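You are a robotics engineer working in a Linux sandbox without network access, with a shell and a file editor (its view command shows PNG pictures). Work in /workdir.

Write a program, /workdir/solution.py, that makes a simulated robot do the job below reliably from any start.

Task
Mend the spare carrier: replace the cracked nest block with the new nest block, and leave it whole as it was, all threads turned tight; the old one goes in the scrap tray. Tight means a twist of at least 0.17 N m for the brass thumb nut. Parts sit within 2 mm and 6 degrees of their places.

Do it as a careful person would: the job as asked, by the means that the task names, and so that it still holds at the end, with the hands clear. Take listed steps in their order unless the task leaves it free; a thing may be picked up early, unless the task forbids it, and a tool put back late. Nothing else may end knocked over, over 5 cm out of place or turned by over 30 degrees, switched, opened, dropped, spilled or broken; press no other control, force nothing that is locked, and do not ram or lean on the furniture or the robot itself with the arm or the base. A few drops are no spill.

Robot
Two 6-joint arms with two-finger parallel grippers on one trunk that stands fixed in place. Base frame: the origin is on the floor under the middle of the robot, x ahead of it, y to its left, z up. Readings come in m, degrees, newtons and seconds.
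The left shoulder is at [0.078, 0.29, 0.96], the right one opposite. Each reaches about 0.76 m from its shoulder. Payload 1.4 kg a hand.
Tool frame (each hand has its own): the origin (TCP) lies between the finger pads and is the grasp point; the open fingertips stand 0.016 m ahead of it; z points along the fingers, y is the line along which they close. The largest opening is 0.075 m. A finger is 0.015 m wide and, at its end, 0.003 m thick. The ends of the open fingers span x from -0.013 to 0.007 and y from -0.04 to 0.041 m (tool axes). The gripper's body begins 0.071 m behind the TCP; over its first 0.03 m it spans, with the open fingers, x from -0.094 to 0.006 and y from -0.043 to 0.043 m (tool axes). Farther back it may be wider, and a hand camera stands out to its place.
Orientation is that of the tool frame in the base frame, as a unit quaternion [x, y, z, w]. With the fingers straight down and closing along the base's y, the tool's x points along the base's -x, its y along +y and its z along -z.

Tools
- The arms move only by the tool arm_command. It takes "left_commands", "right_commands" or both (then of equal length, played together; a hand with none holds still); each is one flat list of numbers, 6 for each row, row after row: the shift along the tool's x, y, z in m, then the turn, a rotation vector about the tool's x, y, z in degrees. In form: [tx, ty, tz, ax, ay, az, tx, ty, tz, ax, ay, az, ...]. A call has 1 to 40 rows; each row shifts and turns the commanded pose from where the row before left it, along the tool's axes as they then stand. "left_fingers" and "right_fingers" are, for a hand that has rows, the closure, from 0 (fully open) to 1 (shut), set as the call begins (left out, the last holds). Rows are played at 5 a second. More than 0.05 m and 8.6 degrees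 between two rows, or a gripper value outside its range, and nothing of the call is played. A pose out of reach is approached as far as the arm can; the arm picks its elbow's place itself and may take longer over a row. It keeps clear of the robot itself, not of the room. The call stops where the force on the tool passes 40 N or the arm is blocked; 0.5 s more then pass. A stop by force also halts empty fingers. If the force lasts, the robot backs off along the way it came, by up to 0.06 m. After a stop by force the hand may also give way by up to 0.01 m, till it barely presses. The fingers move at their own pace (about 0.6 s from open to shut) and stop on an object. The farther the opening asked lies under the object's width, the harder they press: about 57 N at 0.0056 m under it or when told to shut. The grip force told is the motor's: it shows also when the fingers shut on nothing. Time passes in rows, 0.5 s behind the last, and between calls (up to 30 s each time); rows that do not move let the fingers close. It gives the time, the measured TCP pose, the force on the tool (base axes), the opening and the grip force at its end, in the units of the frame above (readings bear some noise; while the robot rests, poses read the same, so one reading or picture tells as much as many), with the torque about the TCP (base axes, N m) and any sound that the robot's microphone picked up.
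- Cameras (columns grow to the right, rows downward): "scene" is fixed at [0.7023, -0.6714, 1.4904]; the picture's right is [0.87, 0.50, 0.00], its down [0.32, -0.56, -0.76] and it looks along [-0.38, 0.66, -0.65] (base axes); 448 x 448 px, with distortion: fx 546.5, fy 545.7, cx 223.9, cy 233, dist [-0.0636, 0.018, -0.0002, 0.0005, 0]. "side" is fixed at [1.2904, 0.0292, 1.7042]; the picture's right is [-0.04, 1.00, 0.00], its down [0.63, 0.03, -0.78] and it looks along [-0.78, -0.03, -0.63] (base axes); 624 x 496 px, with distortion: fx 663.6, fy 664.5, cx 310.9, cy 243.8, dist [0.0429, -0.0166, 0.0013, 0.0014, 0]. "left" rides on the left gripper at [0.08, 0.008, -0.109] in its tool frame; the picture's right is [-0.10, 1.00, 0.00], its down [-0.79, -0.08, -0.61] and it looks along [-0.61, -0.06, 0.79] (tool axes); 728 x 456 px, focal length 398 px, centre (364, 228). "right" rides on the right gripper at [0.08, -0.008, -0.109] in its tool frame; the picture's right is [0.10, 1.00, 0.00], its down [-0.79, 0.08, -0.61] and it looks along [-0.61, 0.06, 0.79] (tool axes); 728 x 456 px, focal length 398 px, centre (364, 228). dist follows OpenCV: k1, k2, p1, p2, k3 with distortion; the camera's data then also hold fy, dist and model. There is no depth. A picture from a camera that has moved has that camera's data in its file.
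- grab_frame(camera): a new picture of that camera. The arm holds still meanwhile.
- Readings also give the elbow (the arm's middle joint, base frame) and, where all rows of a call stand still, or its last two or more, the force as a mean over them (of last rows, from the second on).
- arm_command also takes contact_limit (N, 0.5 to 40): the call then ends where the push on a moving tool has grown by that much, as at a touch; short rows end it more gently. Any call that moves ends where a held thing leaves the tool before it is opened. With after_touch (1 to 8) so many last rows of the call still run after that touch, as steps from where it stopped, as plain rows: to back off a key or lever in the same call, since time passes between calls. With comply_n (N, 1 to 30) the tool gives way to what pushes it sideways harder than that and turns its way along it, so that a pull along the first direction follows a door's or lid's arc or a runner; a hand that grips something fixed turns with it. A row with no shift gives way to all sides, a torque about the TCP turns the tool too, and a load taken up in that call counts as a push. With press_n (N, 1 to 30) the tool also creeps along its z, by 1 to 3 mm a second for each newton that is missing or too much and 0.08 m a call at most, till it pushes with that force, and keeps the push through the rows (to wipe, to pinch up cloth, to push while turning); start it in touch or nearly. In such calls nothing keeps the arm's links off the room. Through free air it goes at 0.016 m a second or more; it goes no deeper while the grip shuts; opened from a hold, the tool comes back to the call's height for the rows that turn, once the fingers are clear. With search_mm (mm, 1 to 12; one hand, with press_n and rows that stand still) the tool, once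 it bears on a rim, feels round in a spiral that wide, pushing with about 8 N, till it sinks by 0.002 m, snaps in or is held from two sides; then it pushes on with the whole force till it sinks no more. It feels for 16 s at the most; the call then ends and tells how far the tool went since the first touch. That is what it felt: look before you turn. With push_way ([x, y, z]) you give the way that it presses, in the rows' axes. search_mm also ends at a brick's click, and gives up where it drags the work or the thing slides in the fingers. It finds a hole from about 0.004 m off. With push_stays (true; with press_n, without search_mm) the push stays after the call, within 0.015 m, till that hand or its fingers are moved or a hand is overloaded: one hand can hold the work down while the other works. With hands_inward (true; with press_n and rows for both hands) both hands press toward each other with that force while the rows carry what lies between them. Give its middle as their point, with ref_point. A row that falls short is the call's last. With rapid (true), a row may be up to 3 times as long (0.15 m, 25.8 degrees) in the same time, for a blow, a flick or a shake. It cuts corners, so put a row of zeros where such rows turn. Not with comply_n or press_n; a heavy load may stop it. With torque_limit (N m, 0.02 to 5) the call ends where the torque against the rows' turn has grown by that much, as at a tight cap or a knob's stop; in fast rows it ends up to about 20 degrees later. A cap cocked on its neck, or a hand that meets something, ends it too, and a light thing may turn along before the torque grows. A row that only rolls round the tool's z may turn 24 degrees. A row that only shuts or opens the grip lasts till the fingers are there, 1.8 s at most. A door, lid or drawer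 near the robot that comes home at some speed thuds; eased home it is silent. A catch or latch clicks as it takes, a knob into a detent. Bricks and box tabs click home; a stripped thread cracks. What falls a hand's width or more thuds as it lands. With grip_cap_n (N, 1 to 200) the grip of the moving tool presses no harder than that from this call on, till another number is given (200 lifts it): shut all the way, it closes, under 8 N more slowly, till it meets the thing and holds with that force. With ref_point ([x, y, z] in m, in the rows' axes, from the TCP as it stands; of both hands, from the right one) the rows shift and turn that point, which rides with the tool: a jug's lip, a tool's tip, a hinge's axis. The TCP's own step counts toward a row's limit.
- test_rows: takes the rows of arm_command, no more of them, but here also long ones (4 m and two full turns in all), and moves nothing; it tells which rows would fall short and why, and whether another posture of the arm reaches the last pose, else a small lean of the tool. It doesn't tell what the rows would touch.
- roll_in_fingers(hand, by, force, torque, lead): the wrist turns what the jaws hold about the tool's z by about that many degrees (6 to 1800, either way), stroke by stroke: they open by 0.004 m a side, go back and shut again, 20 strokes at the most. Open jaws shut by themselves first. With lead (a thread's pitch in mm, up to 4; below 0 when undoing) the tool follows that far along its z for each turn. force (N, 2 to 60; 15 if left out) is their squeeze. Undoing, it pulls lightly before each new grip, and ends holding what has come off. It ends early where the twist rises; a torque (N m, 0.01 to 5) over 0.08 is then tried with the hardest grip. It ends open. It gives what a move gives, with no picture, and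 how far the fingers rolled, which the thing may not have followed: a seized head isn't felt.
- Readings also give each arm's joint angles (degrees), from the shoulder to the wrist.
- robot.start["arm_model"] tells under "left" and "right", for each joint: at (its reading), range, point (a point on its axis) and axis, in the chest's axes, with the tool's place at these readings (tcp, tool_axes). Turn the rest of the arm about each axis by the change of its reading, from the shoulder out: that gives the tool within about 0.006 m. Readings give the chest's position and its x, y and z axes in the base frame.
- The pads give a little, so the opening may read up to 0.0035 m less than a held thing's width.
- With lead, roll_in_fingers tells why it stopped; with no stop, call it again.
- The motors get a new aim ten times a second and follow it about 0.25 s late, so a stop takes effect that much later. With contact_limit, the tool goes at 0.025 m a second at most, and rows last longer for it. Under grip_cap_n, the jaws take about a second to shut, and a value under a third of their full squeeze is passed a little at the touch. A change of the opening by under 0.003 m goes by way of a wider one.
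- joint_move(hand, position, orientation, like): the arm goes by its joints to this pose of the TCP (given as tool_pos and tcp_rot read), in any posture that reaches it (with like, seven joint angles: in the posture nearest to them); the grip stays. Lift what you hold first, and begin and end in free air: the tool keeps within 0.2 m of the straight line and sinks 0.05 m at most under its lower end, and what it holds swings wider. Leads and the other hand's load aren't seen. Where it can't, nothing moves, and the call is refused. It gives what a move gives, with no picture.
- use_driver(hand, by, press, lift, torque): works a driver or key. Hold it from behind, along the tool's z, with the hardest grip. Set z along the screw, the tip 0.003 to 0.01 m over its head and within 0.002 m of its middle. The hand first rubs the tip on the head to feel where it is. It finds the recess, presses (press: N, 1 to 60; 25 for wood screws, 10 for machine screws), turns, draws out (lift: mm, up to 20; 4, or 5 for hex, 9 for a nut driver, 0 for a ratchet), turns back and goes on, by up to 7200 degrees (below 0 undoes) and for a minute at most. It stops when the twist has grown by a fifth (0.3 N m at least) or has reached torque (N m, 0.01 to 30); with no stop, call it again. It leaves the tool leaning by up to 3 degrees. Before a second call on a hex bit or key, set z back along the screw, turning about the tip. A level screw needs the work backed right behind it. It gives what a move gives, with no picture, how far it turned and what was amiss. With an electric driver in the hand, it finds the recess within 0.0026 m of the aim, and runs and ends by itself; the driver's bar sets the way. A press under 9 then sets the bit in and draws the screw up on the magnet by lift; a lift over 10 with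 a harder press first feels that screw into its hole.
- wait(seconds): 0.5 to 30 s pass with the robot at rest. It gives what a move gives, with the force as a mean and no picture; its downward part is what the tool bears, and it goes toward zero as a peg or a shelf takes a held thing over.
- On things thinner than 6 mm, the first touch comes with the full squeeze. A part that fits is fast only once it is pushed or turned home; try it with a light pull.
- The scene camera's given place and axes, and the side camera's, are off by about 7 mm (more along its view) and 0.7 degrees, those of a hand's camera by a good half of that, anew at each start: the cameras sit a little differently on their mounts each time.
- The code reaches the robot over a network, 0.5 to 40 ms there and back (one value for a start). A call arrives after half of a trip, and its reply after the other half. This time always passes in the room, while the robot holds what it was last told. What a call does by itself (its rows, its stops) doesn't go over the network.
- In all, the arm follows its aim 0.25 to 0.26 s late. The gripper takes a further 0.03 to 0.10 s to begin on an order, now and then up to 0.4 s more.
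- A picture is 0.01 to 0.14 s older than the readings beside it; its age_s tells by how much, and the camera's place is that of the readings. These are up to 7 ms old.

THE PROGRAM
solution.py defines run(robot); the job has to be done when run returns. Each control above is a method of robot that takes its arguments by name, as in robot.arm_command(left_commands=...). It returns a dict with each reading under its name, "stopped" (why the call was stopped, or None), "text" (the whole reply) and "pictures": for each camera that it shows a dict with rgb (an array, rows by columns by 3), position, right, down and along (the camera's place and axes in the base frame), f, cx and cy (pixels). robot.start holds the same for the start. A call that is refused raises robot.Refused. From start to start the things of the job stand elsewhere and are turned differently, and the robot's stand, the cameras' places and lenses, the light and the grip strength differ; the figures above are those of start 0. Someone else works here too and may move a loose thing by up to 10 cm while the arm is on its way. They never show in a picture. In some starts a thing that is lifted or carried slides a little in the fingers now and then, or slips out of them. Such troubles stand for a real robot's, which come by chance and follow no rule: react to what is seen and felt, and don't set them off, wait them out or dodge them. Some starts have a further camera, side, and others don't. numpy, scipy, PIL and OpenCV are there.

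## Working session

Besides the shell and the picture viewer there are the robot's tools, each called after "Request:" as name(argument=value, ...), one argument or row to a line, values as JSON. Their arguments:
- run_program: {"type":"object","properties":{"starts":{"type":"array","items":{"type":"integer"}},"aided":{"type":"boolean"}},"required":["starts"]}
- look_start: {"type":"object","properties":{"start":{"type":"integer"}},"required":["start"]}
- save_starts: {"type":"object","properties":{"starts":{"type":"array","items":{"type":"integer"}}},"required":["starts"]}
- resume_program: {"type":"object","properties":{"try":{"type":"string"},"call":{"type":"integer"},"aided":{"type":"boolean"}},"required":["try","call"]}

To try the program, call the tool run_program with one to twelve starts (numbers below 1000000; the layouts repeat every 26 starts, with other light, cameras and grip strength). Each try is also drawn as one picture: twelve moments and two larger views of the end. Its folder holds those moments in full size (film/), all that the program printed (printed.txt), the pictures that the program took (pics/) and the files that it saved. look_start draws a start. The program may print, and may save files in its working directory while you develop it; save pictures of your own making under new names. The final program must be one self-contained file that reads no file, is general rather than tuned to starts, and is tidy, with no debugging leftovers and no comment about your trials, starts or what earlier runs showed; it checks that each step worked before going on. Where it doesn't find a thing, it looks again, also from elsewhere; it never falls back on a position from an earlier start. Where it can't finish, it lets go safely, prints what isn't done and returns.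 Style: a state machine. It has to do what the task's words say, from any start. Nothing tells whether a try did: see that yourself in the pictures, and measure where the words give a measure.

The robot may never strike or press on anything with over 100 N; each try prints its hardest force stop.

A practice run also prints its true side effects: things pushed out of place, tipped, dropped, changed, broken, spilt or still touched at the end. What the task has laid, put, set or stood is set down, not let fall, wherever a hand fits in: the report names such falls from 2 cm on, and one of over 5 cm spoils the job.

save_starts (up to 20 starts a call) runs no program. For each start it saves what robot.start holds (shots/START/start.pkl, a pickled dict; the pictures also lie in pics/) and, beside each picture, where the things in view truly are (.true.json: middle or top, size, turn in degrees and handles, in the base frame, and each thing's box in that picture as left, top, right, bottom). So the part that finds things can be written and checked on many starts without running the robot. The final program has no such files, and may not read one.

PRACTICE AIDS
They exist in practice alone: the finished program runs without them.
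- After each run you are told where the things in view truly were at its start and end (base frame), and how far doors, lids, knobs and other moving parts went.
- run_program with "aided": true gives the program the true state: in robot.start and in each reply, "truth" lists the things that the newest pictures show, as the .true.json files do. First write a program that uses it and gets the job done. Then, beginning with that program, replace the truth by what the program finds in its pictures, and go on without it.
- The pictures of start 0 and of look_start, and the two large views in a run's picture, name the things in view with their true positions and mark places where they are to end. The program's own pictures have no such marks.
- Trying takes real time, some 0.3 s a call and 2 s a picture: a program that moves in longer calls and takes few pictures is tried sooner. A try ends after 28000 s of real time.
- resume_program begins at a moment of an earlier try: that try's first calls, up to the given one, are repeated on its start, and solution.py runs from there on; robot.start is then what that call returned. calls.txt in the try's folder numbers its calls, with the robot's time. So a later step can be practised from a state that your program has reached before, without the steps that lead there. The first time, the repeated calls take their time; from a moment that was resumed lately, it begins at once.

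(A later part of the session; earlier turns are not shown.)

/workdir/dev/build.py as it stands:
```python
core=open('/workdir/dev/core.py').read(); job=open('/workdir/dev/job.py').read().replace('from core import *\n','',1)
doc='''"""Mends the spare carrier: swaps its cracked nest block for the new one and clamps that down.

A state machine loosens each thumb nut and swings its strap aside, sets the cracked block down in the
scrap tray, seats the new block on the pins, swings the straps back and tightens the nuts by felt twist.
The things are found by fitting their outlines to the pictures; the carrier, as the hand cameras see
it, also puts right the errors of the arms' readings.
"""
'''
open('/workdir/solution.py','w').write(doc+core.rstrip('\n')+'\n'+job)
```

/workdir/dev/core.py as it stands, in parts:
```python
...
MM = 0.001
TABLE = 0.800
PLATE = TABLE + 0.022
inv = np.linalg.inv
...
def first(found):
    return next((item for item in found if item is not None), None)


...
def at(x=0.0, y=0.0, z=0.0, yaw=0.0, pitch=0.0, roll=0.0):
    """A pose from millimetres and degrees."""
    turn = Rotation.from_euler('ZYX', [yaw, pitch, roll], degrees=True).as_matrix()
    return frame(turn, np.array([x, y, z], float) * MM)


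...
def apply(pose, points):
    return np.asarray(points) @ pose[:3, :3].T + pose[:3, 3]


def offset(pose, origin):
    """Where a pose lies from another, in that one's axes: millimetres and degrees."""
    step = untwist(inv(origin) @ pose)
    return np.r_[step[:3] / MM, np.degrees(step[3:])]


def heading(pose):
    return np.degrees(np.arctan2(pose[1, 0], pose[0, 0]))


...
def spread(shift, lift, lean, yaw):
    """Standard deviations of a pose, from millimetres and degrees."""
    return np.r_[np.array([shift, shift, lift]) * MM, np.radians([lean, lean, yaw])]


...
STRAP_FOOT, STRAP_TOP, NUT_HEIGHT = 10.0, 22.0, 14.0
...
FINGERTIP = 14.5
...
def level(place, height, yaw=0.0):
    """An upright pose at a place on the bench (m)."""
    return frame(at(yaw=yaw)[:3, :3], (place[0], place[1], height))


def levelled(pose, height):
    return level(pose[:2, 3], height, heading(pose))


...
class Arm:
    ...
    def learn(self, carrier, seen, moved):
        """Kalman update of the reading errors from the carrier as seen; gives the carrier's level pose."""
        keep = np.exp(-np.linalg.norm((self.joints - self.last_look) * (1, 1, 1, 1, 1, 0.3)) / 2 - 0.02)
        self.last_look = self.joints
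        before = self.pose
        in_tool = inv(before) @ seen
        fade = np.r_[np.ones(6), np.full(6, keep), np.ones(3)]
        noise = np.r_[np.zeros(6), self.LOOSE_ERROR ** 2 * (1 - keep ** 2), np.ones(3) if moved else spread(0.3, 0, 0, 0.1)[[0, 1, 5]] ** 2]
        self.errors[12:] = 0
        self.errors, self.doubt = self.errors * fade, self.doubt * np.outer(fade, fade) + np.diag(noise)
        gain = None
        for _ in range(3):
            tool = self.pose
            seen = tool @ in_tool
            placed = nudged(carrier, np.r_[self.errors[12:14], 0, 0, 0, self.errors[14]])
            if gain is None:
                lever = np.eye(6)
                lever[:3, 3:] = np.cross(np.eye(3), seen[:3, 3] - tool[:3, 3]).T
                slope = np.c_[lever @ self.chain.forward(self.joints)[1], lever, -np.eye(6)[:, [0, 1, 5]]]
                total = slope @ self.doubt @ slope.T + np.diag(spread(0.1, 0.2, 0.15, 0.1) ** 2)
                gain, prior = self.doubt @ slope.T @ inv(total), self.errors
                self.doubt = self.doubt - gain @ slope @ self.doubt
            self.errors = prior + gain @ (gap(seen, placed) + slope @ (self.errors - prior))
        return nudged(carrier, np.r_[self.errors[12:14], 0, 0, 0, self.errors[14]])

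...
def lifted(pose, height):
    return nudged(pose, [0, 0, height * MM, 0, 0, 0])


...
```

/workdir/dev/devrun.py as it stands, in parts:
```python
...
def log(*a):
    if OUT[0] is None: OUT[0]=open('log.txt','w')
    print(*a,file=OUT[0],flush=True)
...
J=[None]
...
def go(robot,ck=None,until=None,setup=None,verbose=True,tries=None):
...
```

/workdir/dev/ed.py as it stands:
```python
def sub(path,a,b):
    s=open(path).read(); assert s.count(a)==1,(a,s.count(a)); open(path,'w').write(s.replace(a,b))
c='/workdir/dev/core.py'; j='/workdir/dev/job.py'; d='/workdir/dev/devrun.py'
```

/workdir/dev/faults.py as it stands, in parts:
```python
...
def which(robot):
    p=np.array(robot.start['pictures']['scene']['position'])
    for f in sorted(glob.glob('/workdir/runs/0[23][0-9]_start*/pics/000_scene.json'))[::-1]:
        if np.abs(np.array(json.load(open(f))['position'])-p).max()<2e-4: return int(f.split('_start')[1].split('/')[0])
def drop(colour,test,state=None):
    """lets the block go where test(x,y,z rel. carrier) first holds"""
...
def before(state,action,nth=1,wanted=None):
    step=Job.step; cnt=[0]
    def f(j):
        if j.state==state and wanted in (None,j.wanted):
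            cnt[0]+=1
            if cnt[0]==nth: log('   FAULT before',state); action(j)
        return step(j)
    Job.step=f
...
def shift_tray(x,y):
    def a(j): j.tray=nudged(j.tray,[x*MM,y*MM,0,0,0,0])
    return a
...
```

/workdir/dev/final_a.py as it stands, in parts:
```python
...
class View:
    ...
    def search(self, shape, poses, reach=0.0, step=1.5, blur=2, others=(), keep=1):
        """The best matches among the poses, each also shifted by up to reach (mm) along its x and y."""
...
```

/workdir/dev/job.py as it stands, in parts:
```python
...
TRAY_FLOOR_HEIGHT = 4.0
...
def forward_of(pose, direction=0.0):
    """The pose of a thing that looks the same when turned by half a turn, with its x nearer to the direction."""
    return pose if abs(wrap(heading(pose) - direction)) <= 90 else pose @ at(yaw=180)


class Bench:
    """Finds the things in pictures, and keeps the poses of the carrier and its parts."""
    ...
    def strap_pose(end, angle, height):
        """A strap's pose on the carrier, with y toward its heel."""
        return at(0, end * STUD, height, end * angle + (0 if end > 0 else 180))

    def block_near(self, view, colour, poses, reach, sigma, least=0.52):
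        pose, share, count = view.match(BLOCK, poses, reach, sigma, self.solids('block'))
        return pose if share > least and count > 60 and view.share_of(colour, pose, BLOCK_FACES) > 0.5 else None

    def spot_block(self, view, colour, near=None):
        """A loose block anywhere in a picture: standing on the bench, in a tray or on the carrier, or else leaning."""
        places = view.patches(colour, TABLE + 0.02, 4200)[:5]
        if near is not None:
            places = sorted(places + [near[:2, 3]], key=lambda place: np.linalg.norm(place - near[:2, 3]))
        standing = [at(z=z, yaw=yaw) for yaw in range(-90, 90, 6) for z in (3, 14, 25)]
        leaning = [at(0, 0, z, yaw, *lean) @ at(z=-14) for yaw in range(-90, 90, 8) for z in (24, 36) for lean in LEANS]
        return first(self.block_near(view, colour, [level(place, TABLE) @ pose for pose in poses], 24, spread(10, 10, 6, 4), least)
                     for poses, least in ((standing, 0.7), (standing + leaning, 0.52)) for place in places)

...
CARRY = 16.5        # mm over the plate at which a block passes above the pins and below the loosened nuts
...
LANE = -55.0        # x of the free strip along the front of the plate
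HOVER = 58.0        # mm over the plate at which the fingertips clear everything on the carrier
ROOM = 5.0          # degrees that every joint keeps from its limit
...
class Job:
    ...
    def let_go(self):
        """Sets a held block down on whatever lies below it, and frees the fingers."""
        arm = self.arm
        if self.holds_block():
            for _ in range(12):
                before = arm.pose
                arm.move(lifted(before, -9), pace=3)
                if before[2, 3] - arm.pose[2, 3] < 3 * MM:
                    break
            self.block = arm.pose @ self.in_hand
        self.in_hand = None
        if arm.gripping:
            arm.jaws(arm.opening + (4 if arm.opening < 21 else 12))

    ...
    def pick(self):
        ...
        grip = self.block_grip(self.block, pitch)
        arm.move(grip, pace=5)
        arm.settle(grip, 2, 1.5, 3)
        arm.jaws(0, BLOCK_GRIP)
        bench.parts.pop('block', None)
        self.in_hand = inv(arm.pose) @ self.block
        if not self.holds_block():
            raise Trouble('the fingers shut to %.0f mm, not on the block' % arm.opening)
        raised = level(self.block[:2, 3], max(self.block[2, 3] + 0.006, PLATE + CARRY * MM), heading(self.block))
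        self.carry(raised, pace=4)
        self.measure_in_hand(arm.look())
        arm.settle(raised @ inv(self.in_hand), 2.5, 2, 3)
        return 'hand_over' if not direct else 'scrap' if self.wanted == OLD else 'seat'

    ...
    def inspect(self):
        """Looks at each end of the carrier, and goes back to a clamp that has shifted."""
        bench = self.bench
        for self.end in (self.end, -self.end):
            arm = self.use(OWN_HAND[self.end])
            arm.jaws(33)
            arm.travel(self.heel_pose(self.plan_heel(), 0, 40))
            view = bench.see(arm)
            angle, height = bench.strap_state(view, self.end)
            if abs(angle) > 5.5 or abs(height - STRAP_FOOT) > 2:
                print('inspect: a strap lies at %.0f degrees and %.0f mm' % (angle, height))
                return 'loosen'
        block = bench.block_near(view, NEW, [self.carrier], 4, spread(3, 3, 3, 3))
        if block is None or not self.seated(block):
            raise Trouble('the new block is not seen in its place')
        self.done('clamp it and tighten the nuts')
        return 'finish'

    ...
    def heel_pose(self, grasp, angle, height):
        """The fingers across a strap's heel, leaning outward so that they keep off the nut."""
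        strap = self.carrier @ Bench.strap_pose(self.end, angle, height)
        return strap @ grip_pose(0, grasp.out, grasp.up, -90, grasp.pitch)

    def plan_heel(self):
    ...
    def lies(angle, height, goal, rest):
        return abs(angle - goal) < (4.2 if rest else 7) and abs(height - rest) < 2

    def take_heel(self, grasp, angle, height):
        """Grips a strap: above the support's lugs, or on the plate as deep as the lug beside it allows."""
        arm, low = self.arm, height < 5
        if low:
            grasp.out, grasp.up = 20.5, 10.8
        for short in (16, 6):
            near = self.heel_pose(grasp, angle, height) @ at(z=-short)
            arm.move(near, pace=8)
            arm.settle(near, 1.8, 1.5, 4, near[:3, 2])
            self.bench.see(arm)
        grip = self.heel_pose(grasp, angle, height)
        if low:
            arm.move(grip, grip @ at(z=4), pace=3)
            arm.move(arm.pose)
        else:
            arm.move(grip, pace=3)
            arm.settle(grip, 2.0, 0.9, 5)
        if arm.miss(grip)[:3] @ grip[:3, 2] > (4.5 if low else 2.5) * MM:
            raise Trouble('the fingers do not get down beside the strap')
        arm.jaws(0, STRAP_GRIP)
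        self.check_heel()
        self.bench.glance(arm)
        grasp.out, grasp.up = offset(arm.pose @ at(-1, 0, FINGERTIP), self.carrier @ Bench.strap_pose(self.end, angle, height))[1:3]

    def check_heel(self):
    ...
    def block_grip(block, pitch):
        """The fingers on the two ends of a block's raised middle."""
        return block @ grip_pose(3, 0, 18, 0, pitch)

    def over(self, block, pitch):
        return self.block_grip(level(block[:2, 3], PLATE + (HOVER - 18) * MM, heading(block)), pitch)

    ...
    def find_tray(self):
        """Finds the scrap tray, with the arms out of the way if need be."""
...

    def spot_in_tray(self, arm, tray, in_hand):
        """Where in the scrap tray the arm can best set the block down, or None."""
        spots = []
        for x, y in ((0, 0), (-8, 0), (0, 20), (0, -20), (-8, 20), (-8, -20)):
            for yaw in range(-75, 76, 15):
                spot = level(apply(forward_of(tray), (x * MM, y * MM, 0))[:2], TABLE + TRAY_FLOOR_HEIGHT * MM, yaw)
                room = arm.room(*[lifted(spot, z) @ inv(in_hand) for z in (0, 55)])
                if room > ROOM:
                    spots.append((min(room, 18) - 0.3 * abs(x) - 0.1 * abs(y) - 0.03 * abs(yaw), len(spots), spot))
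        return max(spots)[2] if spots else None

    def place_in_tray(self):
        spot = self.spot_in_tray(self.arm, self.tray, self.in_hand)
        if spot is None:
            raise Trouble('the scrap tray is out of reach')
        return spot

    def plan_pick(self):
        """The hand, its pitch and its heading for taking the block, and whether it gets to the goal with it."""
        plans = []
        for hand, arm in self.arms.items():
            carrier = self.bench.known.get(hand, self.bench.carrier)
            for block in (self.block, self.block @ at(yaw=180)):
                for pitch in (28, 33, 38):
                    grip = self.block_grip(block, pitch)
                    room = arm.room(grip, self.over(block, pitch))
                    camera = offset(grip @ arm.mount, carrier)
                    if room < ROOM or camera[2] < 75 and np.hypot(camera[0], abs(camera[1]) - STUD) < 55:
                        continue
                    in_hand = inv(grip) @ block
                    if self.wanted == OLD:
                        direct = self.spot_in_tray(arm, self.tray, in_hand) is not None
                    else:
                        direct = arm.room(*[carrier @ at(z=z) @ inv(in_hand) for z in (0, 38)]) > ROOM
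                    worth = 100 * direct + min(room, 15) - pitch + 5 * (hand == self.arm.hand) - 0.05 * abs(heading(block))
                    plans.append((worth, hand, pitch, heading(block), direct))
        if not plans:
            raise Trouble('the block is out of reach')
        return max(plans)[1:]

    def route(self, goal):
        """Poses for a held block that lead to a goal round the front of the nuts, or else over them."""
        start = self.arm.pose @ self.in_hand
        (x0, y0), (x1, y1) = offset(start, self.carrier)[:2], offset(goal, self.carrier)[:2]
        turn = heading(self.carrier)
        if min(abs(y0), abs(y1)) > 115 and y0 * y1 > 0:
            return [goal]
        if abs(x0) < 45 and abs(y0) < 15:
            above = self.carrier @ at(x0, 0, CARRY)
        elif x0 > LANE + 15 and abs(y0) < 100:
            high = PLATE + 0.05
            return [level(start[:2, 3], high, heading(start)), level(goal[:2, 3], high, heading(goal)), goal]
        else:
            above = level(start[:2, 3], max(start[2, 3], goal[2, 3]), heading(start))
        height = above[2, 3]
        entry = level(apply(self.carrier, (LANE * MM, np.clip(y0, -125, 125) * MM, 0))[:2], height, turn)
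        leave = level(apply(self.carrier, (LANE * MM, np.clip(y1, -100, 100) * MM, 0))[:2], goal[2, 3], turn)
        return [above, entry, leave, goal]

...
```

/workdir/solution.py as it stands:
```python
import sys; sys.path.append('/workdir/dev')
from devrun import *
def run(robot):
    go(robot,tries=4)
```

Request:
run_program(
  starts=[210,214,236,240],
  aided=true,
)

```text
start 210: the program ran to its end; ended at 828 s after 606 calls; force stops 0; side effects: none; picture: runs/034_start210/film.png
truly, at the start (base frame, m): new nest block middle [0.526, 0.327, 0.819], turned -107.0 degrees; strap clamp middle [0.518, 0.162, 0.838], turned -90.0 degrees; strap clamp middle [0.518, 0.058, 0.838], turned -90.0 degrees; brass thumb nut middle [0.518, 0.162, 0.851], turned -90.0 degrees; brass thumb nut middle [0.518, 0.058, 0.851], turned -90.0 degrees; cracked nest block middle [0.518, 0.11, 0.836], turned -90.0 degrees; scrap tray top [0.518, -0.1, 0.804], turned -90.0 degrees; scrap tray middle [0.518, -0.1, 0.816], turned -90.0 degrees; start button middle [0.692, -0.075, 0.853], slid to -0.0 (shut 0.0, open 0.003); spare part tray middle [0.545, 0.324, 0.804], turned -92.0 degrees; spare carrier middle [0.518, 0.11, 0.828], turned -90.0 degrees; timer dial middle [0.694, 0.02, 0.859], turned to -60.0 degrees (shut -60.0, open 60.0)
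truly, at the end (base frame, m): new nest block middle [0.513, 0.111, 0.836], turned -88.0 degrees; strap clamp middle [0.51, 0.164, 0.838], turned -90.0 degrees; strap clamp middle [0.513, 0.06, 0.838], turned -85.0 degrees; brass thumb nut middle [0.511, 0.163, 0.851], turned -113.0 degrees; brass thumb nut middle [0.514, 0.06, 0.851], turned -114.0 degrees; cracked nest block middle [0.516, -0.086, 0.818], turned -135.0 degrees; scrap tray top [0.518, -0.1, 0.804], turned -90.0 degrees; spare part tray middle [0.545, 0.324, 0.804], turned -92.0 degrees
truly, parts that move: start button slides from 0 (shut) to 3 (open) mm: -0 at the start, -0 to -0 on the way, -0 at the end; timer dial turns from -60 (shut) to 60 (open) degrees: -60 at the start, -60 to -60 on the way, -60 at the end; emergency stop button slides from 0 (shut) to 7 (open) mm: 0 at the start, 0 to 0 on the way, 0 at the end; feed button slides from 0 (shut) to 3 (open) mm: -0 at the start, -0 to -0 on the way, -0 at the end; return button slides from 0 (shut) to 3 (open) mm: -0 at the start, -0 to -0 on the way, -0 at the end; curing box lid turns from 0 (shut) to 105 (open) degrees: -0 at the start, -0 to -0 on the way, -0 at the end; nest switch turns from 0 (shut) to 90 (open) degrees: 0 at the start, 0 to 0 on the way, 0 at the end; test button slides from 0 (shut) to 3 (open) mm: -0 at the start, -0 to -0 on the way, -0 at the end
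The carrier is mended.

start 214: the program ran to its end; ended at 743 s after 541 calls; force stops 0; side effects: none; picture: runs/034_start214/film.png
truly, at the start (base frame, m): new nest block middle [0.447, 0.356, 0.819], turned -100.0 degrees; strap clamp middle [0.468, 0.162, 0.838], turned -90.0 degrees; strap clamp middle [0.468, 0.058, 0.838], turned -90.0 degrees; brass thumb nut middle [0.468, 0.162, 0.851], turned -90.0 degrees; brass thumb nut middle [0.468, 0.058, 0.851], turned -90.0 degrees; cracked nest block middle [0.468, 0.11, 0.836], turned -90.0 degrees; scrap tray top [0.468, -0.1, 0.804], turned -90.0 degrees; scrap tray middle [0.468, -0.1, 0.816], turned -90.0 degrees; spare part tray middle [0.443, 0.357, 0.804], turned -100.0 degrees; spare carrier middle [0.468, 0.11, 0.828], turned -90.0 degrees; start button middle [0.642, -0.075, 0.853], slid to -0.0 (shut 0.0, open 0.003); emergency stop button middle [0.66, 0.328, 0.881], slid to 0.0 (shut 0.0, open 0.007); timer dial middle [0.644, 0.02, 0.859], turned to -60.0 degrees (shut -60.0, open 60.0); feed button middle [0.644, 0.395, 0.855], slid to -0.0 (shut 0.0, open 0.003); curing box cord middle [0.771, -0.152, 0.823]; green pass box middle [0.68, 0.225, 0.817], turned -88.0 degrees
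truly, at the end (base frame, m): new nest block middle [0.465, 0.112, 0.836], turned -90.0 degrees; strap clamp middle [0.465, 0.163, 0.838], turned -88.0 degrees; strap clamp middle [0.466, 0.059, 0.838], turned -89.0 degrees; brass thumb nut middle [0.465, 0.163, 0.851], turned -114.0 degrees; brass thumb nut middle [0.466, 0.059, 0.851], turned -112.0 degrees; cracked nest block middle [0.47, -0.083, 0.818], turned -135.0 degrees; scrap tray top [0.468, -0.1, 0.804], turned -90.0 degrees; spare part tray middle [0.443, 0.357, 0.804], turned -100.0 degrees; return button middle [0.644, 0.448, 0.855], slid to -0.0 (shut 0.0, open 0.003); feed button middle [0.644, 0.395, 0.855], slid to -0.0 (shut 0.0, open 0.003)
truly, parts that move: start button slides from 0 (shut) to 3 (open) mm: -0 at the start, -0 to -0 on the way, -0 at the end; emergency stop button slides from 0 (shut) to 7 (open) mm: 0 at the start, 0 to 0 on the way, 0 at the end; timer dial turns from -60 (shut) to 60 (open) degrees: -60 at the start, -60 to -60 on the way, -60 at the end; feed button slides from 0 (shut) to 3 (open) mm: -0 at the start, -0 to -0 on the way, -0 at the end; return button slides from 0 (shut) to 3 (open) mm: -0 at the start, -0 to -0 on the way, -0 at the end; test button slides from 0 (shut) to 3 (open) mm: -0 at the start, -0 to -0 on the way, -0 at the end; store button slides from 0 (shut) to 3 (open) mm: -0 at the start, -0 to -0 on the way, -0 at the end; curing box lid turns from 0 (shut) to 105 (open) degrees: -0 at the start, -0 to -0 on the way, -0 at the end
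The carrier is mended.

start 236: the program ran to its end; ended at 825 s after 635 calls; force stops 0; side effects: none; picture: runs/034_start236/film.png
truly, at the start (base frame, m): new nest block middle [0.526, 0.327, 0.819], turned -107.0 degrees; strap clamp middle [0.518, 0.162, 0.838], turned -90.0 degrees; strap clamp middle [0.518, 0.058, 0.838], turned -90.0 degrees; brass thumb nut middle [0.518, 0.162, 0.851], turned -90.0 degrees; brass thumb nut middle [0.518, 0.058, 0.851], turned -90.0 degrees; cracked nest block middle [0.518, 0.11, 0.836], turned -90.0 degrees; scrap tray top [0.518, -0.1, 0.804], turned -90.0 degrees; scrap tray middle [0.518, -0.1, 0.816], turned -90.0 degrees; spare carrier middle [0.518, 0.11, 0.828], turned -90.0 degrees; spare part tray middle [0.545, 0.324, 0.804], turned -92.0 degrees; start button middle [0.692, -0.075, 0.853], slid to -0.0 (shut 0.0, open 0.003); emergency stop button middle [0.71, 0.328, 0.881], slid to 0.0 (shut 0.0, open 0.007); timer dial middle [0.694, 0.02, 0.859], turned to -60.0 degrees (shut -60.0, open 60.0); feed button middle [0.694, 0.395, 0.855], slid to -0.0 (shut 0.0, open 0.003)
truly, at the end (base frame, m): new nest block middle [0.511, 0.111, 0.836], turned -89.0 degrees; strap clamp middle [0.51, 0.163, 0.838], turned -87.0 degrees; strap clamp middle [0.511, 0.059, 0.838], turned -86.0 degrees; brass thumb nut middle [0.51, 0.163, 0.851], turned -113.0 degrees; brass thumb nut middle [0.512, 0.059, 0.851], turned -113.0 degrees; cracked nest block middle [0.516, -0.084, 0.818], turned -136.0 degrees; scrap tray top [0.518, -0.1, 0.804], turned -90.0 degrees; spare part tray middle [0.545, 0.324, 0.804], turned -92.0 degrees
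truly, parts that move: start button slides from 0 (shut) to 3 (open) mm: -0 at the start, -0 to -0 on the way, -0 at the end; emergency stop button slides from 0 (shut) to 7 (open) mm: 0 at the start, 0 to 0 on the way, 0 at the end; timer dial turns from -60 (shut) to 60 (open) degrees: -60 at the start, -60 to -60 on the way, -60 at the end; feed button slides from 0 (shut) to 3 (open) mm: -0 at the start, -0 to -0 on the way, -0 at the end; curing box lid turns from 0 (shut) to 105 (open) degrees: -0 at the start, -0 to -0 on the way, -0 at the end; nest switch turns from 0 (shut) to 90 (open) degrees: 0 at the start, 0 to 0 on the way, 0 at the end; main switch turns from 0 (shut) to 90 (open) degrees: 90 at the start, 90 to 90 on the way, 90 at the end; store button slides from 0 (shut) to 3 (open) mm: -0 at the start, -0 to -0 on the way, -0 at the end
The carrier is mended.

start 240: the program ran to its end; ended at 743 s after 530 calls; force stops 0; side effects: none; picture: runs/034_start240/film.png
truly, at the start (base frame, m): new nest block middle [0.447, 0.356, 0.819], turned -100.0 degrees; strap clamp middle [0.468, 0.162, 0.838], turned -90.0 degrees; strap clamp middle [0.468, 0.058, 0.838], turned -90.0 degrees; brass thumb nut middle [0.468, 0.162, 0.851], turned -90.0 degrees; brass thumb nut middle [0.468, 0.058, 0.851], turned -90.0 degrees; cracked nest block middle [0.468, 0.11, 0.836], turned -90.0 degrees; scrap tray top [0.468, -0.1, 0.804], turned -90.0 degrees; scrap tray middle [0.468, -0.1, 0.816], turned -90.0 degrees; spare carrier middle [0.468, 0.11, 0.828], turned -90.0 degrees; spare part tray middle [0.443, 0.357, 0.804], turned -100.0 degrees; start button middle [0.642, -0.075, 0.853], slid to -0.0 (shut 0.0, open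 0.003); timer dial middle [0.644, 0.02, 0.859], turned to -60.0 degrees (shut -60.0, open 60.0); curing box middle [0.715, -0.025, 0.828], turned -90.0 degrees; emergency stop button middle [0.66, 0.328, 0.881], slid to 0.0 (shut 0.0, open 0.007); curing box lid middle [0.749, -0.025, 0.884], turned to -0.0 degrees (shut 0.0, open 105.0)
truly, at the end (base frame, m): new nest block middle [0.465, 0.112, 0.836], turned -90.0 degrees; strap clamp middle [0.465, 0.164, 0.838], turned -89.0 degrees; strap clamp middle [0.466, 0.059, 0.838], turned -88.0 degrees; brass thumb nut middle [0.464, 0.163, 0.851], turned -114.0 degrees; brass thumb nut middle [0.466, 0.059, 0.851], turned -116.0 degrees; cracked nest block middle [0.461, -0.088, 0.818], turned -135.0 degrees; scrap tray top [0.468, -0.1, 0.804], turned -90.0 degrees; spare part tray middle [0.443, 0.357, 0.804], turned -100.0 degrees; return button middle [0.644, 0.448, 0.855], slid to -0.0 (shut 0.0, open 0.003); feed button middle [0.644, 0.395, 0.855], slid to -0.0 (shut 0.0, open 0.003); test button middle [0.642, 0.545, 0.843], slid to -0.0 (shut 0.0, open 0.003); store button middle [0.642, 0.578, 0.843], slid to -0.0 (shut 0.0, open 0.003)
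truly, parts that move: start button slides from 0 (shut) to 3 (open) mm: -0 at the start, -0 to -0 on the way, -0 at the end; timer dial turns from -60 (shut) to 60 (open) degrees: -60 at the start, -60 to -60 on the way, -60 at the end; emergency stop button slides from 0 (shut) to 7 (open) mm: 0 at the start, 0 to 0 on the way, 0 at the end; curing box lid turns from 0 (shut) to 105 (open) degrees: -0 at the start, -0 to -0 on the way, -0 at the end; return button slides from 0 (shut) to 3 (open) mm: -0 at the start, -0 to -0 on the way, -0 at the end; feed button slides from 0 (shut) to 3 (open) mm: -0 at the start, -0 to -0 on the way, -0 at the end; test button slides from 0 (shut) to 3 (open) mm: -0 at the start, -0 to -0 on the way, -0 at the end; store button slides from 0 (shut) to 3 (open) mm: -0 at the start, -0 to -0 on the way, -0 at the end
The carrier is mended.
```

```bash
cd /workdir && sed -n 560,600p runs/033_start210/calls.txt | tr '\n' ';'; echo; ls runs/033_start210/pics | grep png | tail -22 | tr '\n' ' '; echo; grep -v "^   \[.*see\|settle" runs/034_start210/log.txt | sed -n '/== tighten end -1/,$p' | cut -c1-150 | head -90
```

```text
560 766.1 s arm_command;561 767.4 s arm_command;562 769.2 s arm_command;563 769.9 s arm_command;564 770.7 s arm_command;565 772.0 s arm_command;566 773.4 s arm_command;567 774.7 s arm_command;568 776.1 s arm_command;569 777.4 s arm_command;570 778.8 s arm_command;571 780.1 s arm_command;572 781.5 s arm_command;573 782.8 s arm_command;574 783.8 s arm_command;575 785.5 s arm_command;576 787.1 s arm_command;577 788.5 s arm_command;578 789.8 s arm_command;579 791.1 s arm_command;580 792.5 s arm_command;581 793.9 s arm_command;582 795.2 s arm_command;583 796.6 s arm_command;584 797.9 s arm_command;585 798.9 s arm_command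;586 800.6 s arm_command;587 801.4 s arm_command;588 802.9 s arm_command;589 804.3 s arm_command;590 805.6 s arm_command;591 807.0 s arm_command;592 808.3 s arm_command;593 809.7 s arm_command;594 811.5 s arm_command;595 813.3 s arm_command;596 814.9 s arm_command;597 818.4 s arm_command;598 819.2 s joint_move;599 823.1 s arm_command;600 826.8 s arm_command;
507_left.png 509_left.png 515_left.png 521_left.png 528_left.png 534_left.png 541_left.png 549_left.png 556_left.png 563_left.png 569_left.png 576_left.png 584_left.png 589_left.png 594_left.png 599_left.png 654_left.png 656_left.png 658_left.png 682_left.png 687_right.png 692_left.png 
== tighten end -1 yellow call 468 clock 629 real 980
   plan_turns ('left', 25, -90.0, 35.0)
   [483] jaws 0 -> 22.9 tip [  0.5 -51.6  35.8] F [ 1.8 -1.4  2.3]
   [488] jaws 0 -> 22.6 tip [ -0.5 -51.4  34.7] F [ 0.9 -0.2  1.9]
   [493] jaws 0 -> 22.7 tip [  0.  -51.4  33.5] F [-10.3   8.4   0.2]
   [498] jaws 0 -> 22.6 tip [ -0.5 -51.6  33.2] F [-8.6  7.  -0.5]
   [503] jaws 0 -> 22.7 tip [ -0.5 -51.6  33.8] F [0.2 0.2 1.5]
   [509] jaws 0 -> 22.4 tip [ -0.9 -51.3  35.9] F [-10.    6.3  -1.2]
   [514] jaws 0 -> 22.6 tip [ -0.5 -51.6  33.3] F [-5.7  4.7  0. ]
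   [520] jaws 0 -> 22.7 tip [ -0.5 -51.3  33. ] F [-1.7  2.3 -0.1]
   [525] jaws 0 -> 22.9 tip [  0.8 -50.8  31.8] F [-6.   5.5 -0.4]
   [530] jaws 0 -> 23.0 tip [  0.6 -51.1  31.1] F [-3.9  4.  -0.4]
   [535] jaws 0 -> 23.2 tip [ -0.3 -51.6  31.2] F [-5.9  4.7  0.4]
   [540] jaws 0 -> 22.9 tip [ -0.2 -51.5  31.1] F [ 0.5 -0.1  0.8]
   [546] jaws 0 -> 22.8 tip [ -0.7 -52.1  33.8] F [-6.3  5.4 -0.1]
   [551] jaws 0 -> 22.6 tip [ -0.4 -51.3  32.5] F [ 0.2 -0.1  1.9]
   [557] jaws 0 -> 22.4 tip [ -0.4 -51.5  34.8] F [-7.2  5.9  0. ]
   [563] roll 6 hold False Mz 0.080 F [ 8.5 -6.6  0.5]
   [564] roll -5 hold False Mz 0.070 F [ 3.6 -2.9 -1. ]
   [565] roll -16 hold False Mz 0.100 F [10.2 -6.6  0. ]
   [566] roll -28 hold False Mz 0.070 F [ 8.9 -5.7  0.3]
   [567] roll -39 hold False Mz 0.070 F [-4.7  1.5 -2.1]
   [568] roll -50 hold False Mz 0.110 F [-8.6  3.5 -0.9]
   [569] roll -61 hold False Mz 0.110 F [-10.6   3.6  -0.5]
   [570] roll -72 hold False Mz 0.080 F [-11.1   3.8  -1.2]
   [573] jaws 0 -> 22.6 tip [  0.3 -51.5  33.7] F [-3.7  2.6  0.4]
   [574] roll 6 hold True Mz 0.070 F [ 8.9 -6.7  1.6]
   [575] roll -5 hold True Mz 0.130 F [ 9.6 -6.4  1.2]
   [576] roll -16 hold True Mz 0.110 F [ 8.8 -5.1  0.8]
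   [577] roll -28 hold True Mz 0.100 F [ 9.9 -5.  -0.1]
   [578] roll -39 hold True Mz 0.120 F [-9.1  3.9 -0.4]
   [579] roll -50 hold True Mz 0.160 F [-8.3  3.1 -0.4]
   [580] roll -61 hold True Mz 0.110 F [-10.1   3.8   1.2]
   [581] roll -72 hold True Mz 0.100 F [-11.    4.2  -0.8]
   [585] jaws 0 -> 22.6 tip [ -0.1 -51.7  31.2] F [-3.2  1.8  0.5]
   [586] roll 6 hold True Mz 0.080 F [ 9.7 -5.6  1. ]
   [587] roll -5 hold True Mz 0.120 F [10.2 -5.5  0.6]
   [588] roll -16 hold True Mz 0.190 F [ 7.5 -5.7 -0.6]
   [589] roll -28 hold True Mz 0.300 F [ 9.1 -5.4  0.8]
   [590] roll -39 hold True Mz 0.350 F [-3.9  1.2 -4. ]
   [591] roll -50 hold True Mz 0.420 F [-10.8   3.2   0.7]
== inspect end -1 yellow call 595 clock 805 real 1219
   [599] strap -1 [-1.8  9.5] TRUE -3 z 10 tilt 0
   [604] strap 1 [-1.2  9.7] TRUE -2 z 10 tilt 0
   [604] block_near yellow [518.6 113.8 821.9] rel [ 0.3 -0.4 -0.1 -0.2 -0.4  0.2] TRUE [0.513, 0.111, 0.836] -88.0 tilt 0
!! The carrier is mended.
== end call 606 clock 828 real 1239
```

```bash
cd /workdir && cat > dev/strapstat.py <<'EOF'
import glob,re,numpy as np
rows=[]
for f in sorted(glob.glob('runs/03[0-9]*/log.txt')):
    st=None
    for l in open(f):
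        if l.startswith('=='): st=l.split()[1]
        m=re.search(r'strap (-?1) \[\s*(\S+)\s+(\S+)\s*\] TRUE (-?\d+) z (-?\d+)',l)
        if m and st in('swing_in','inspect') and abs(float(m[2]))<12: rows.append((f[5:17],st,int(m[1]),float(m[2]),float(m[3]),int(m[4]),int(m[5])))
for st in('swing_in','inspect'):
    r=[x for x in rows if x[1]==st]; s=np.array([x[3] for x in r]); t=np.array([x[5] for x in r])
    print(st,len(r),'seen',s.mean().round(2),s.std().round(2),'true',t.mean().round(2),t.std().round(2),'err',(s-t).mean().round(2),(s-t).std().round(2),np.abs(s-t).max().round(1))
    print(' true hist',dict(zip(*[x.tolist() for x in np.unique(t,return_counts=True)])))
    print(' big',[x for x in r if abs(x[5])>=4 or abs(x[3])>3.5])
    print(' slope',np.polyfit(t,s,1))
EOF
python3 dev/strapstat.py
```

```text
swing_in 36 seen -0.08 1.24 true -0.44 1.38 err 0.36 0.6 1.5
 true hist {-3: 3, -2: 7, -1: 5, 0: 11, 1: 8, 2: 2}
 big []
 slope [0.80516129 0.27451613]
inspect 36 seen -0.16 1.26 true -0.64 1.57 err 0.48 0.71 2.2
 true hist {-3: 6, -2: 7, -1: 5, 0: 5, 1: 12, 2: 1}
 big []
 slope [0.72161057 0.30547342]
```

```bash
cd /workdir/dev && cat ed.py && cp core.py core_v5.py && cp job.py job_v5.py && cat > /tmp/e1.py <<'EOF'
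import sys; sys.path.append('/workdir/dev')
from ed import *
sub(j,"""        arm = self.arm
        for short in (0, 30, 15):
""","""        arm = self.arm
        if self.tray is None:
            self.find_tray()
        for short in (0, 30, 15):
""")
sub(j,"if abs(angle) > 5.5 or abs(height - STRAP_FOOT) > 2:","if abs(angle) > 4.8 or abs(height - STRAP_FOOT) > 2:")
sub(j,"(4.2 if rest else 7)","(3.8 if rest else 7)")
sub(j,'''    def spot_in_tray(self, arm, tray, in_hand):
        """Where in the scrap tray the arm can best set the block down, or None."""
        spots = []
        for x, y in ((0, 0), (-8, 0), (0, 20), (0, -20), (-8, 20), (-8, -20)):
            for yaw in range(-75, 76, 15):
                spot = level(apply(forward_of(tray), (x * MM, y * MM, 0))[:2], TABLE + TRAY_FLOOR_HEIGHT * MM, yaw)
                room = arm.room(*[lifted(spot, z) @ inv(in_hand) for z in (0, 55)])
                if room > ROOM:
''','''    def spot_in_tray(self, arm, in_hand, least):
        """Where in the scrap tray the arm can best set the block down with its joints so far from their limits, or None."""
        spots = []
        for x, y in ((0, 0), (-8, 0), (0, 20), (0, -20), (-8, 20), (-8, -20)):
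            for yaw in range(-75, 76, 15):
                spot = level(apply(forward_of(self.tray), (x * MM, y * MM, 0))[:2], TABLE + TRAY_FLOOR_HEIGHT * MM, yaw)
                room = arm.room(*[lifted(spot, z) @ inv(in_hand) for z in (0, 55)])
                if room > least:
''')
sub(j,"spot = self.spot_in_tray(self.arm, self.tray, self.in_hand)","spot = self.spot_in_tray(self.arm, self.in_hand, 1.0)")
sub(j,"direct = self.spot_in_tray(arm, self.tray, in_hand) is not None","direct = self.spot_in_tray(arm, in_hand, ROOM) is not None")
sub(j,'''        turn = heading(self.carrier)
        if min(abs(y0), abs(y1)) > 115 and y0 * y1 > 0:
            return [goal]
        if abs(x0) < 45 and abs(y0) < 15:
            above = self.carrier @ at(x0, 0, CARRY)
        elif x0 > LANE + 15 and abs(y0) < 100:
            high = PLATE + 0.05
            return [level(start[:2, 3], high, heading(start)), level(goal[:2, 3], high, heading(goal)), goal]
        else:
            above = level(start[:2, 3], max(start[2, 3], goal[2, 3]), heading(start))
        height = above[2, 3]
        entry = level(apply(self.carrier, (LANE * MM, np.clip(y0, -125, 125) * MM, 0))[:2], height, turn)
''','''        above, turn = levelled(start, max(start[2, 3], goal[2, 3])), heading(self.carrier)
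        if min(abs(y0), abs(y1)) > 115 and y0 * y1 > 0:
            return [above, goal]
        if abs(x0) < 45 and abs(y0) < 15:
            above = self.carrier @ at(x0, 0, CARRY)
        elif x0 > LANE + 15 and abs(y0) < 100:
            return [levelled(start, PLATE + 0.05), levelled(goal, PLATE + 0.05), goal]
        entry = level(apply(self.carrier, (LANE * MM, np.clip(y0, -125, 125) * MM, 0))[:2], above[2, 3], turn)
''')
sub(j,"raised = level(self.block[:2, 3], max(self.block[2, 3] + 0.006, PLATE + CARRY * MM), heading(self.block))","raised = levelled(self.block, max(self.block[2, 3] + 0.006, PLATE + CARRY * MM))")
sub(j,"return self.block_grip(level(block[:2, 3], PLATE + (HOVER - 18) * MM, heading(block)), pitch)","return self.block_grip(levelled(block, PLATE + (HOVER - 18) * MM), pitch)")
sub(j,'''        return first(self.block_near(view, colour, [level(place, TABLE) @ pose for pose in poses], 24, spread(10, 10, 6, 4), least)
                     for poses, least''','''        sigma = spread(10, 10, 6, 4)
        return first(self.block_near(view, colour, [level(place, TABLE) @ pose for pose in poses], 24, sigma, least)
                     for poses, least''')
sub(j,'''        grasp.out, grasp.up = offset(arm.pose @ at(-1, 0, FINGERTIP), self.carrier @ Bench.strap_pose(self.end, angle, height))[1:3]
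''','''        strap = self.carrier @ Bench.strap_pose(self.end, angle, height)
        grasp.out, grasp.up = offset(arm.pose @ at(-1, 0, FINGERTIP), strap)[1:3]
''')
sub(c,'''        noise = np.r_[np.zeros(6), self.LOOSE_ERROR ** 2 * (1 - keep ** 2), np.ones(3) if moved else spread(0.3, 0, 0, 0.1)[[0, 1, 5]] ** 2]
''','''        creep = np.ones(3) if moved else spread(0.3, 0, 0, 0.1)[[0, 1, 5]]
        noise = np.r_[np.zeros(6), self.LOOSE_ERROR ** 2 * (1 - keep ** 2), creep ** 2]
''')
EOF
python3 /tmp/e1.py && cd /workdir && python3 dev/build.py && python3 -m py_compile solution.py && awk '{ if (length($0) > 125) print FNR": "length($0) }' solution.py; cat dev/faults.py
```

```text
def sub(path,a,b):
    s=open(path).read(); assert s.count(a)==1,(a,s.count(a)); open(path,'w').write(s.replace(a,b))
c='/workdir/dev/core.py'; j='/workdir/dev/job.py'; d='/workdir/dev/devrun.py'
108: 129
323: 126
443: 126
1656: 128
from devrun import *
import json,glob
def which(robot):
    p=np.array(robot.start['pictures']['scene']['position'])
    for f in sorted(glob.glob('/workdir/runs/0[23][0-9]_start*/pics/000_scene.json'))[::-1]:
        if np.abs(np.array(json.load(open(f))['position'])-p).max()<2e-4: return int(f.split('_start')[1].split('/')[0])
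def drop(colour,test,state=None):
    """lets the block go where test(x,y,z rel. carrier) first holds"""
    follow=Arm.follow; armed=[True]
    def f(arm,path,*a,**k):
        j=J[0]
        if armed[0] and j.wanted==colour and j.holds_block() and arm is j.arm and (state is None or j.state==state):
            for i,q in enumerate(path):
                o=offset(nudged(arm.chain.forward(q)[0],arm.correction(q))@j.in_hand,j.carrier)
                if test(*o[:3]):
                    armed[0]=False; follow(arm,path[:i+1],*a,**k)
                    log('   FAULT drop at',offset(arm.pose@j.in_hand,j.carrier).round(0))
                    arm.jaws(52); arm.move(lifted(arm.pose,6)); arm.jaws(0,50); arm.command,arm.astray=arm.read,True
                    raise Trouble('the held thing has left')
        return follow(arm,path,*a,**k)
    Arm.follow=f
def strap_slip(state,angle):
    th=Job.turn_heel; armed=[True]
    def f(j,grasp,a,goal,h):
        if armed[0] and j.state==state:
            armed[0]=False; th(j,grasp,a,angle,h); log('   FAULT strap let go at',angle)
            j.arm.jaws(27); j.arm.move(j.arm.pose@at(z=-16)); j.arm.jaws(0,55); j.arm.command,j.arm.astray=j.arm.read,True
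            raise Trouble('the held thing has left')
        return th(j,grasp,a,goal,h)
    Job.turn_heel=f
def before(state,action,nth=1,wanted=None):
    step=Job.step; cnt=[0]
    def f(j):
        if j.state==state and wanted in (None,j.wanted):
            cnt[0]+=1
            if cnt[0]==nth: log('   FAULT before',state); action(j)
        return step(j)
    Job.step=f
def shift_carrier(x,y,yaw=0):
    def a(j):
        b=j.bench; b.carrier=b.carrier@at(x,y,0,yaw)
        for h in b.known: b.known[h]=b.known[h]@at(x,y,0,yaw)
    return a
def shift_tray(x,y):
    def a(j): j.tray=nudged(j.tray,[x*MM,y*MM,0,0,0,0])
    return a
def shift_block(x,y):
    fb=Job.find_block; armed=[True]
    def f(j):
        fb(j)
        if armed[0] and j.wanted==NEW: armed[0]=False; log('   FAULT block'); j.block=nudged(j.block,[x*MM,y*MM,0,0,0,0])
    Job.find_block=f
def force_hand_over(colour):
    pp=Job.plan_pick; armed=[True]
    def f(j):
        r=pp(j)
        if armed[0] and j.wanted==colour: armed[0]=False; log('   FAULT indirect'); return (*r[:3],False)
        return r
    Job.plan_pick=f
def fail_inspect():
    ss=Bench.strap_state; armed=[True]
    def f(b,v,e):
        r=ss(b,v,e)
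        if armed[0] and J[0].state=='inspect' and e==1: armed[0]=False; log('   FAULT inspect'); return 9.0,r[1]
        return r
    Bench.strap_state=f
```

```bash
cd /workdir && cp solution.py dev/final_b.py && cat >> dev/faults.py <<'EOF'
def lose_tray(times):
    tn=Bench.tray_near; left=[times]; ft=Job.find_tray
    def f(b,*a,**k):
        if left[0] and J[0].state=='scrap': log('   FAULT tray hidden'); return None
        return tn(b,*a,**k)
    def g(j):
        try: ft(j)
        finally:
            if j.state=='scrap': left[0]=max(0,left[0]-1)
    Bench.tray_near=f; Job.find_tray=g
EOF
cat > solution.py <<'EOF'
import sys; sys.path.append('/workdir/dev')
from faults import *
def run(robot):
    s=which(robot)
    {114:lambda: drop(OLD,lambda x,y,z:y<-150,'scrap'),
     115:lambda: drop(OLD,lambda x,y,z:y<-160,'scrap'),
     116:lambda: drop(OLD,lambda x,y,z:y<-138,'scrap'),
     117:lambda: lose_tray(2),
     118:lambda: before('scrap',shift_tray(0,-70)),
     119:lambda: before('scrap',shift_tray(-60,40)),
     120:lambda: drop(NEW,lambda x,y,z:y<95,'seat'),
     121:lambda: drop(NEW,lambda x,y,z:y<75,'seat'),
     122:lambda: drop(NEW,lambda x,y,z:x>-22 and abs(y)<10,'seat'),
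     123:lambda: drop(OLD,lambda x,y,z:x<-15,'scrap'),
     124:lambda: drop(OLD,lambda x,y,z:y<-90,'scrap'),
     125:lambda: drop(OLD,lambda x,y,z:y<-115,'scrap')}[s]()
    go(robot,tries=6,until=lambda j: j.state=='swing_in')
EOF
```

```text
(no output)
```

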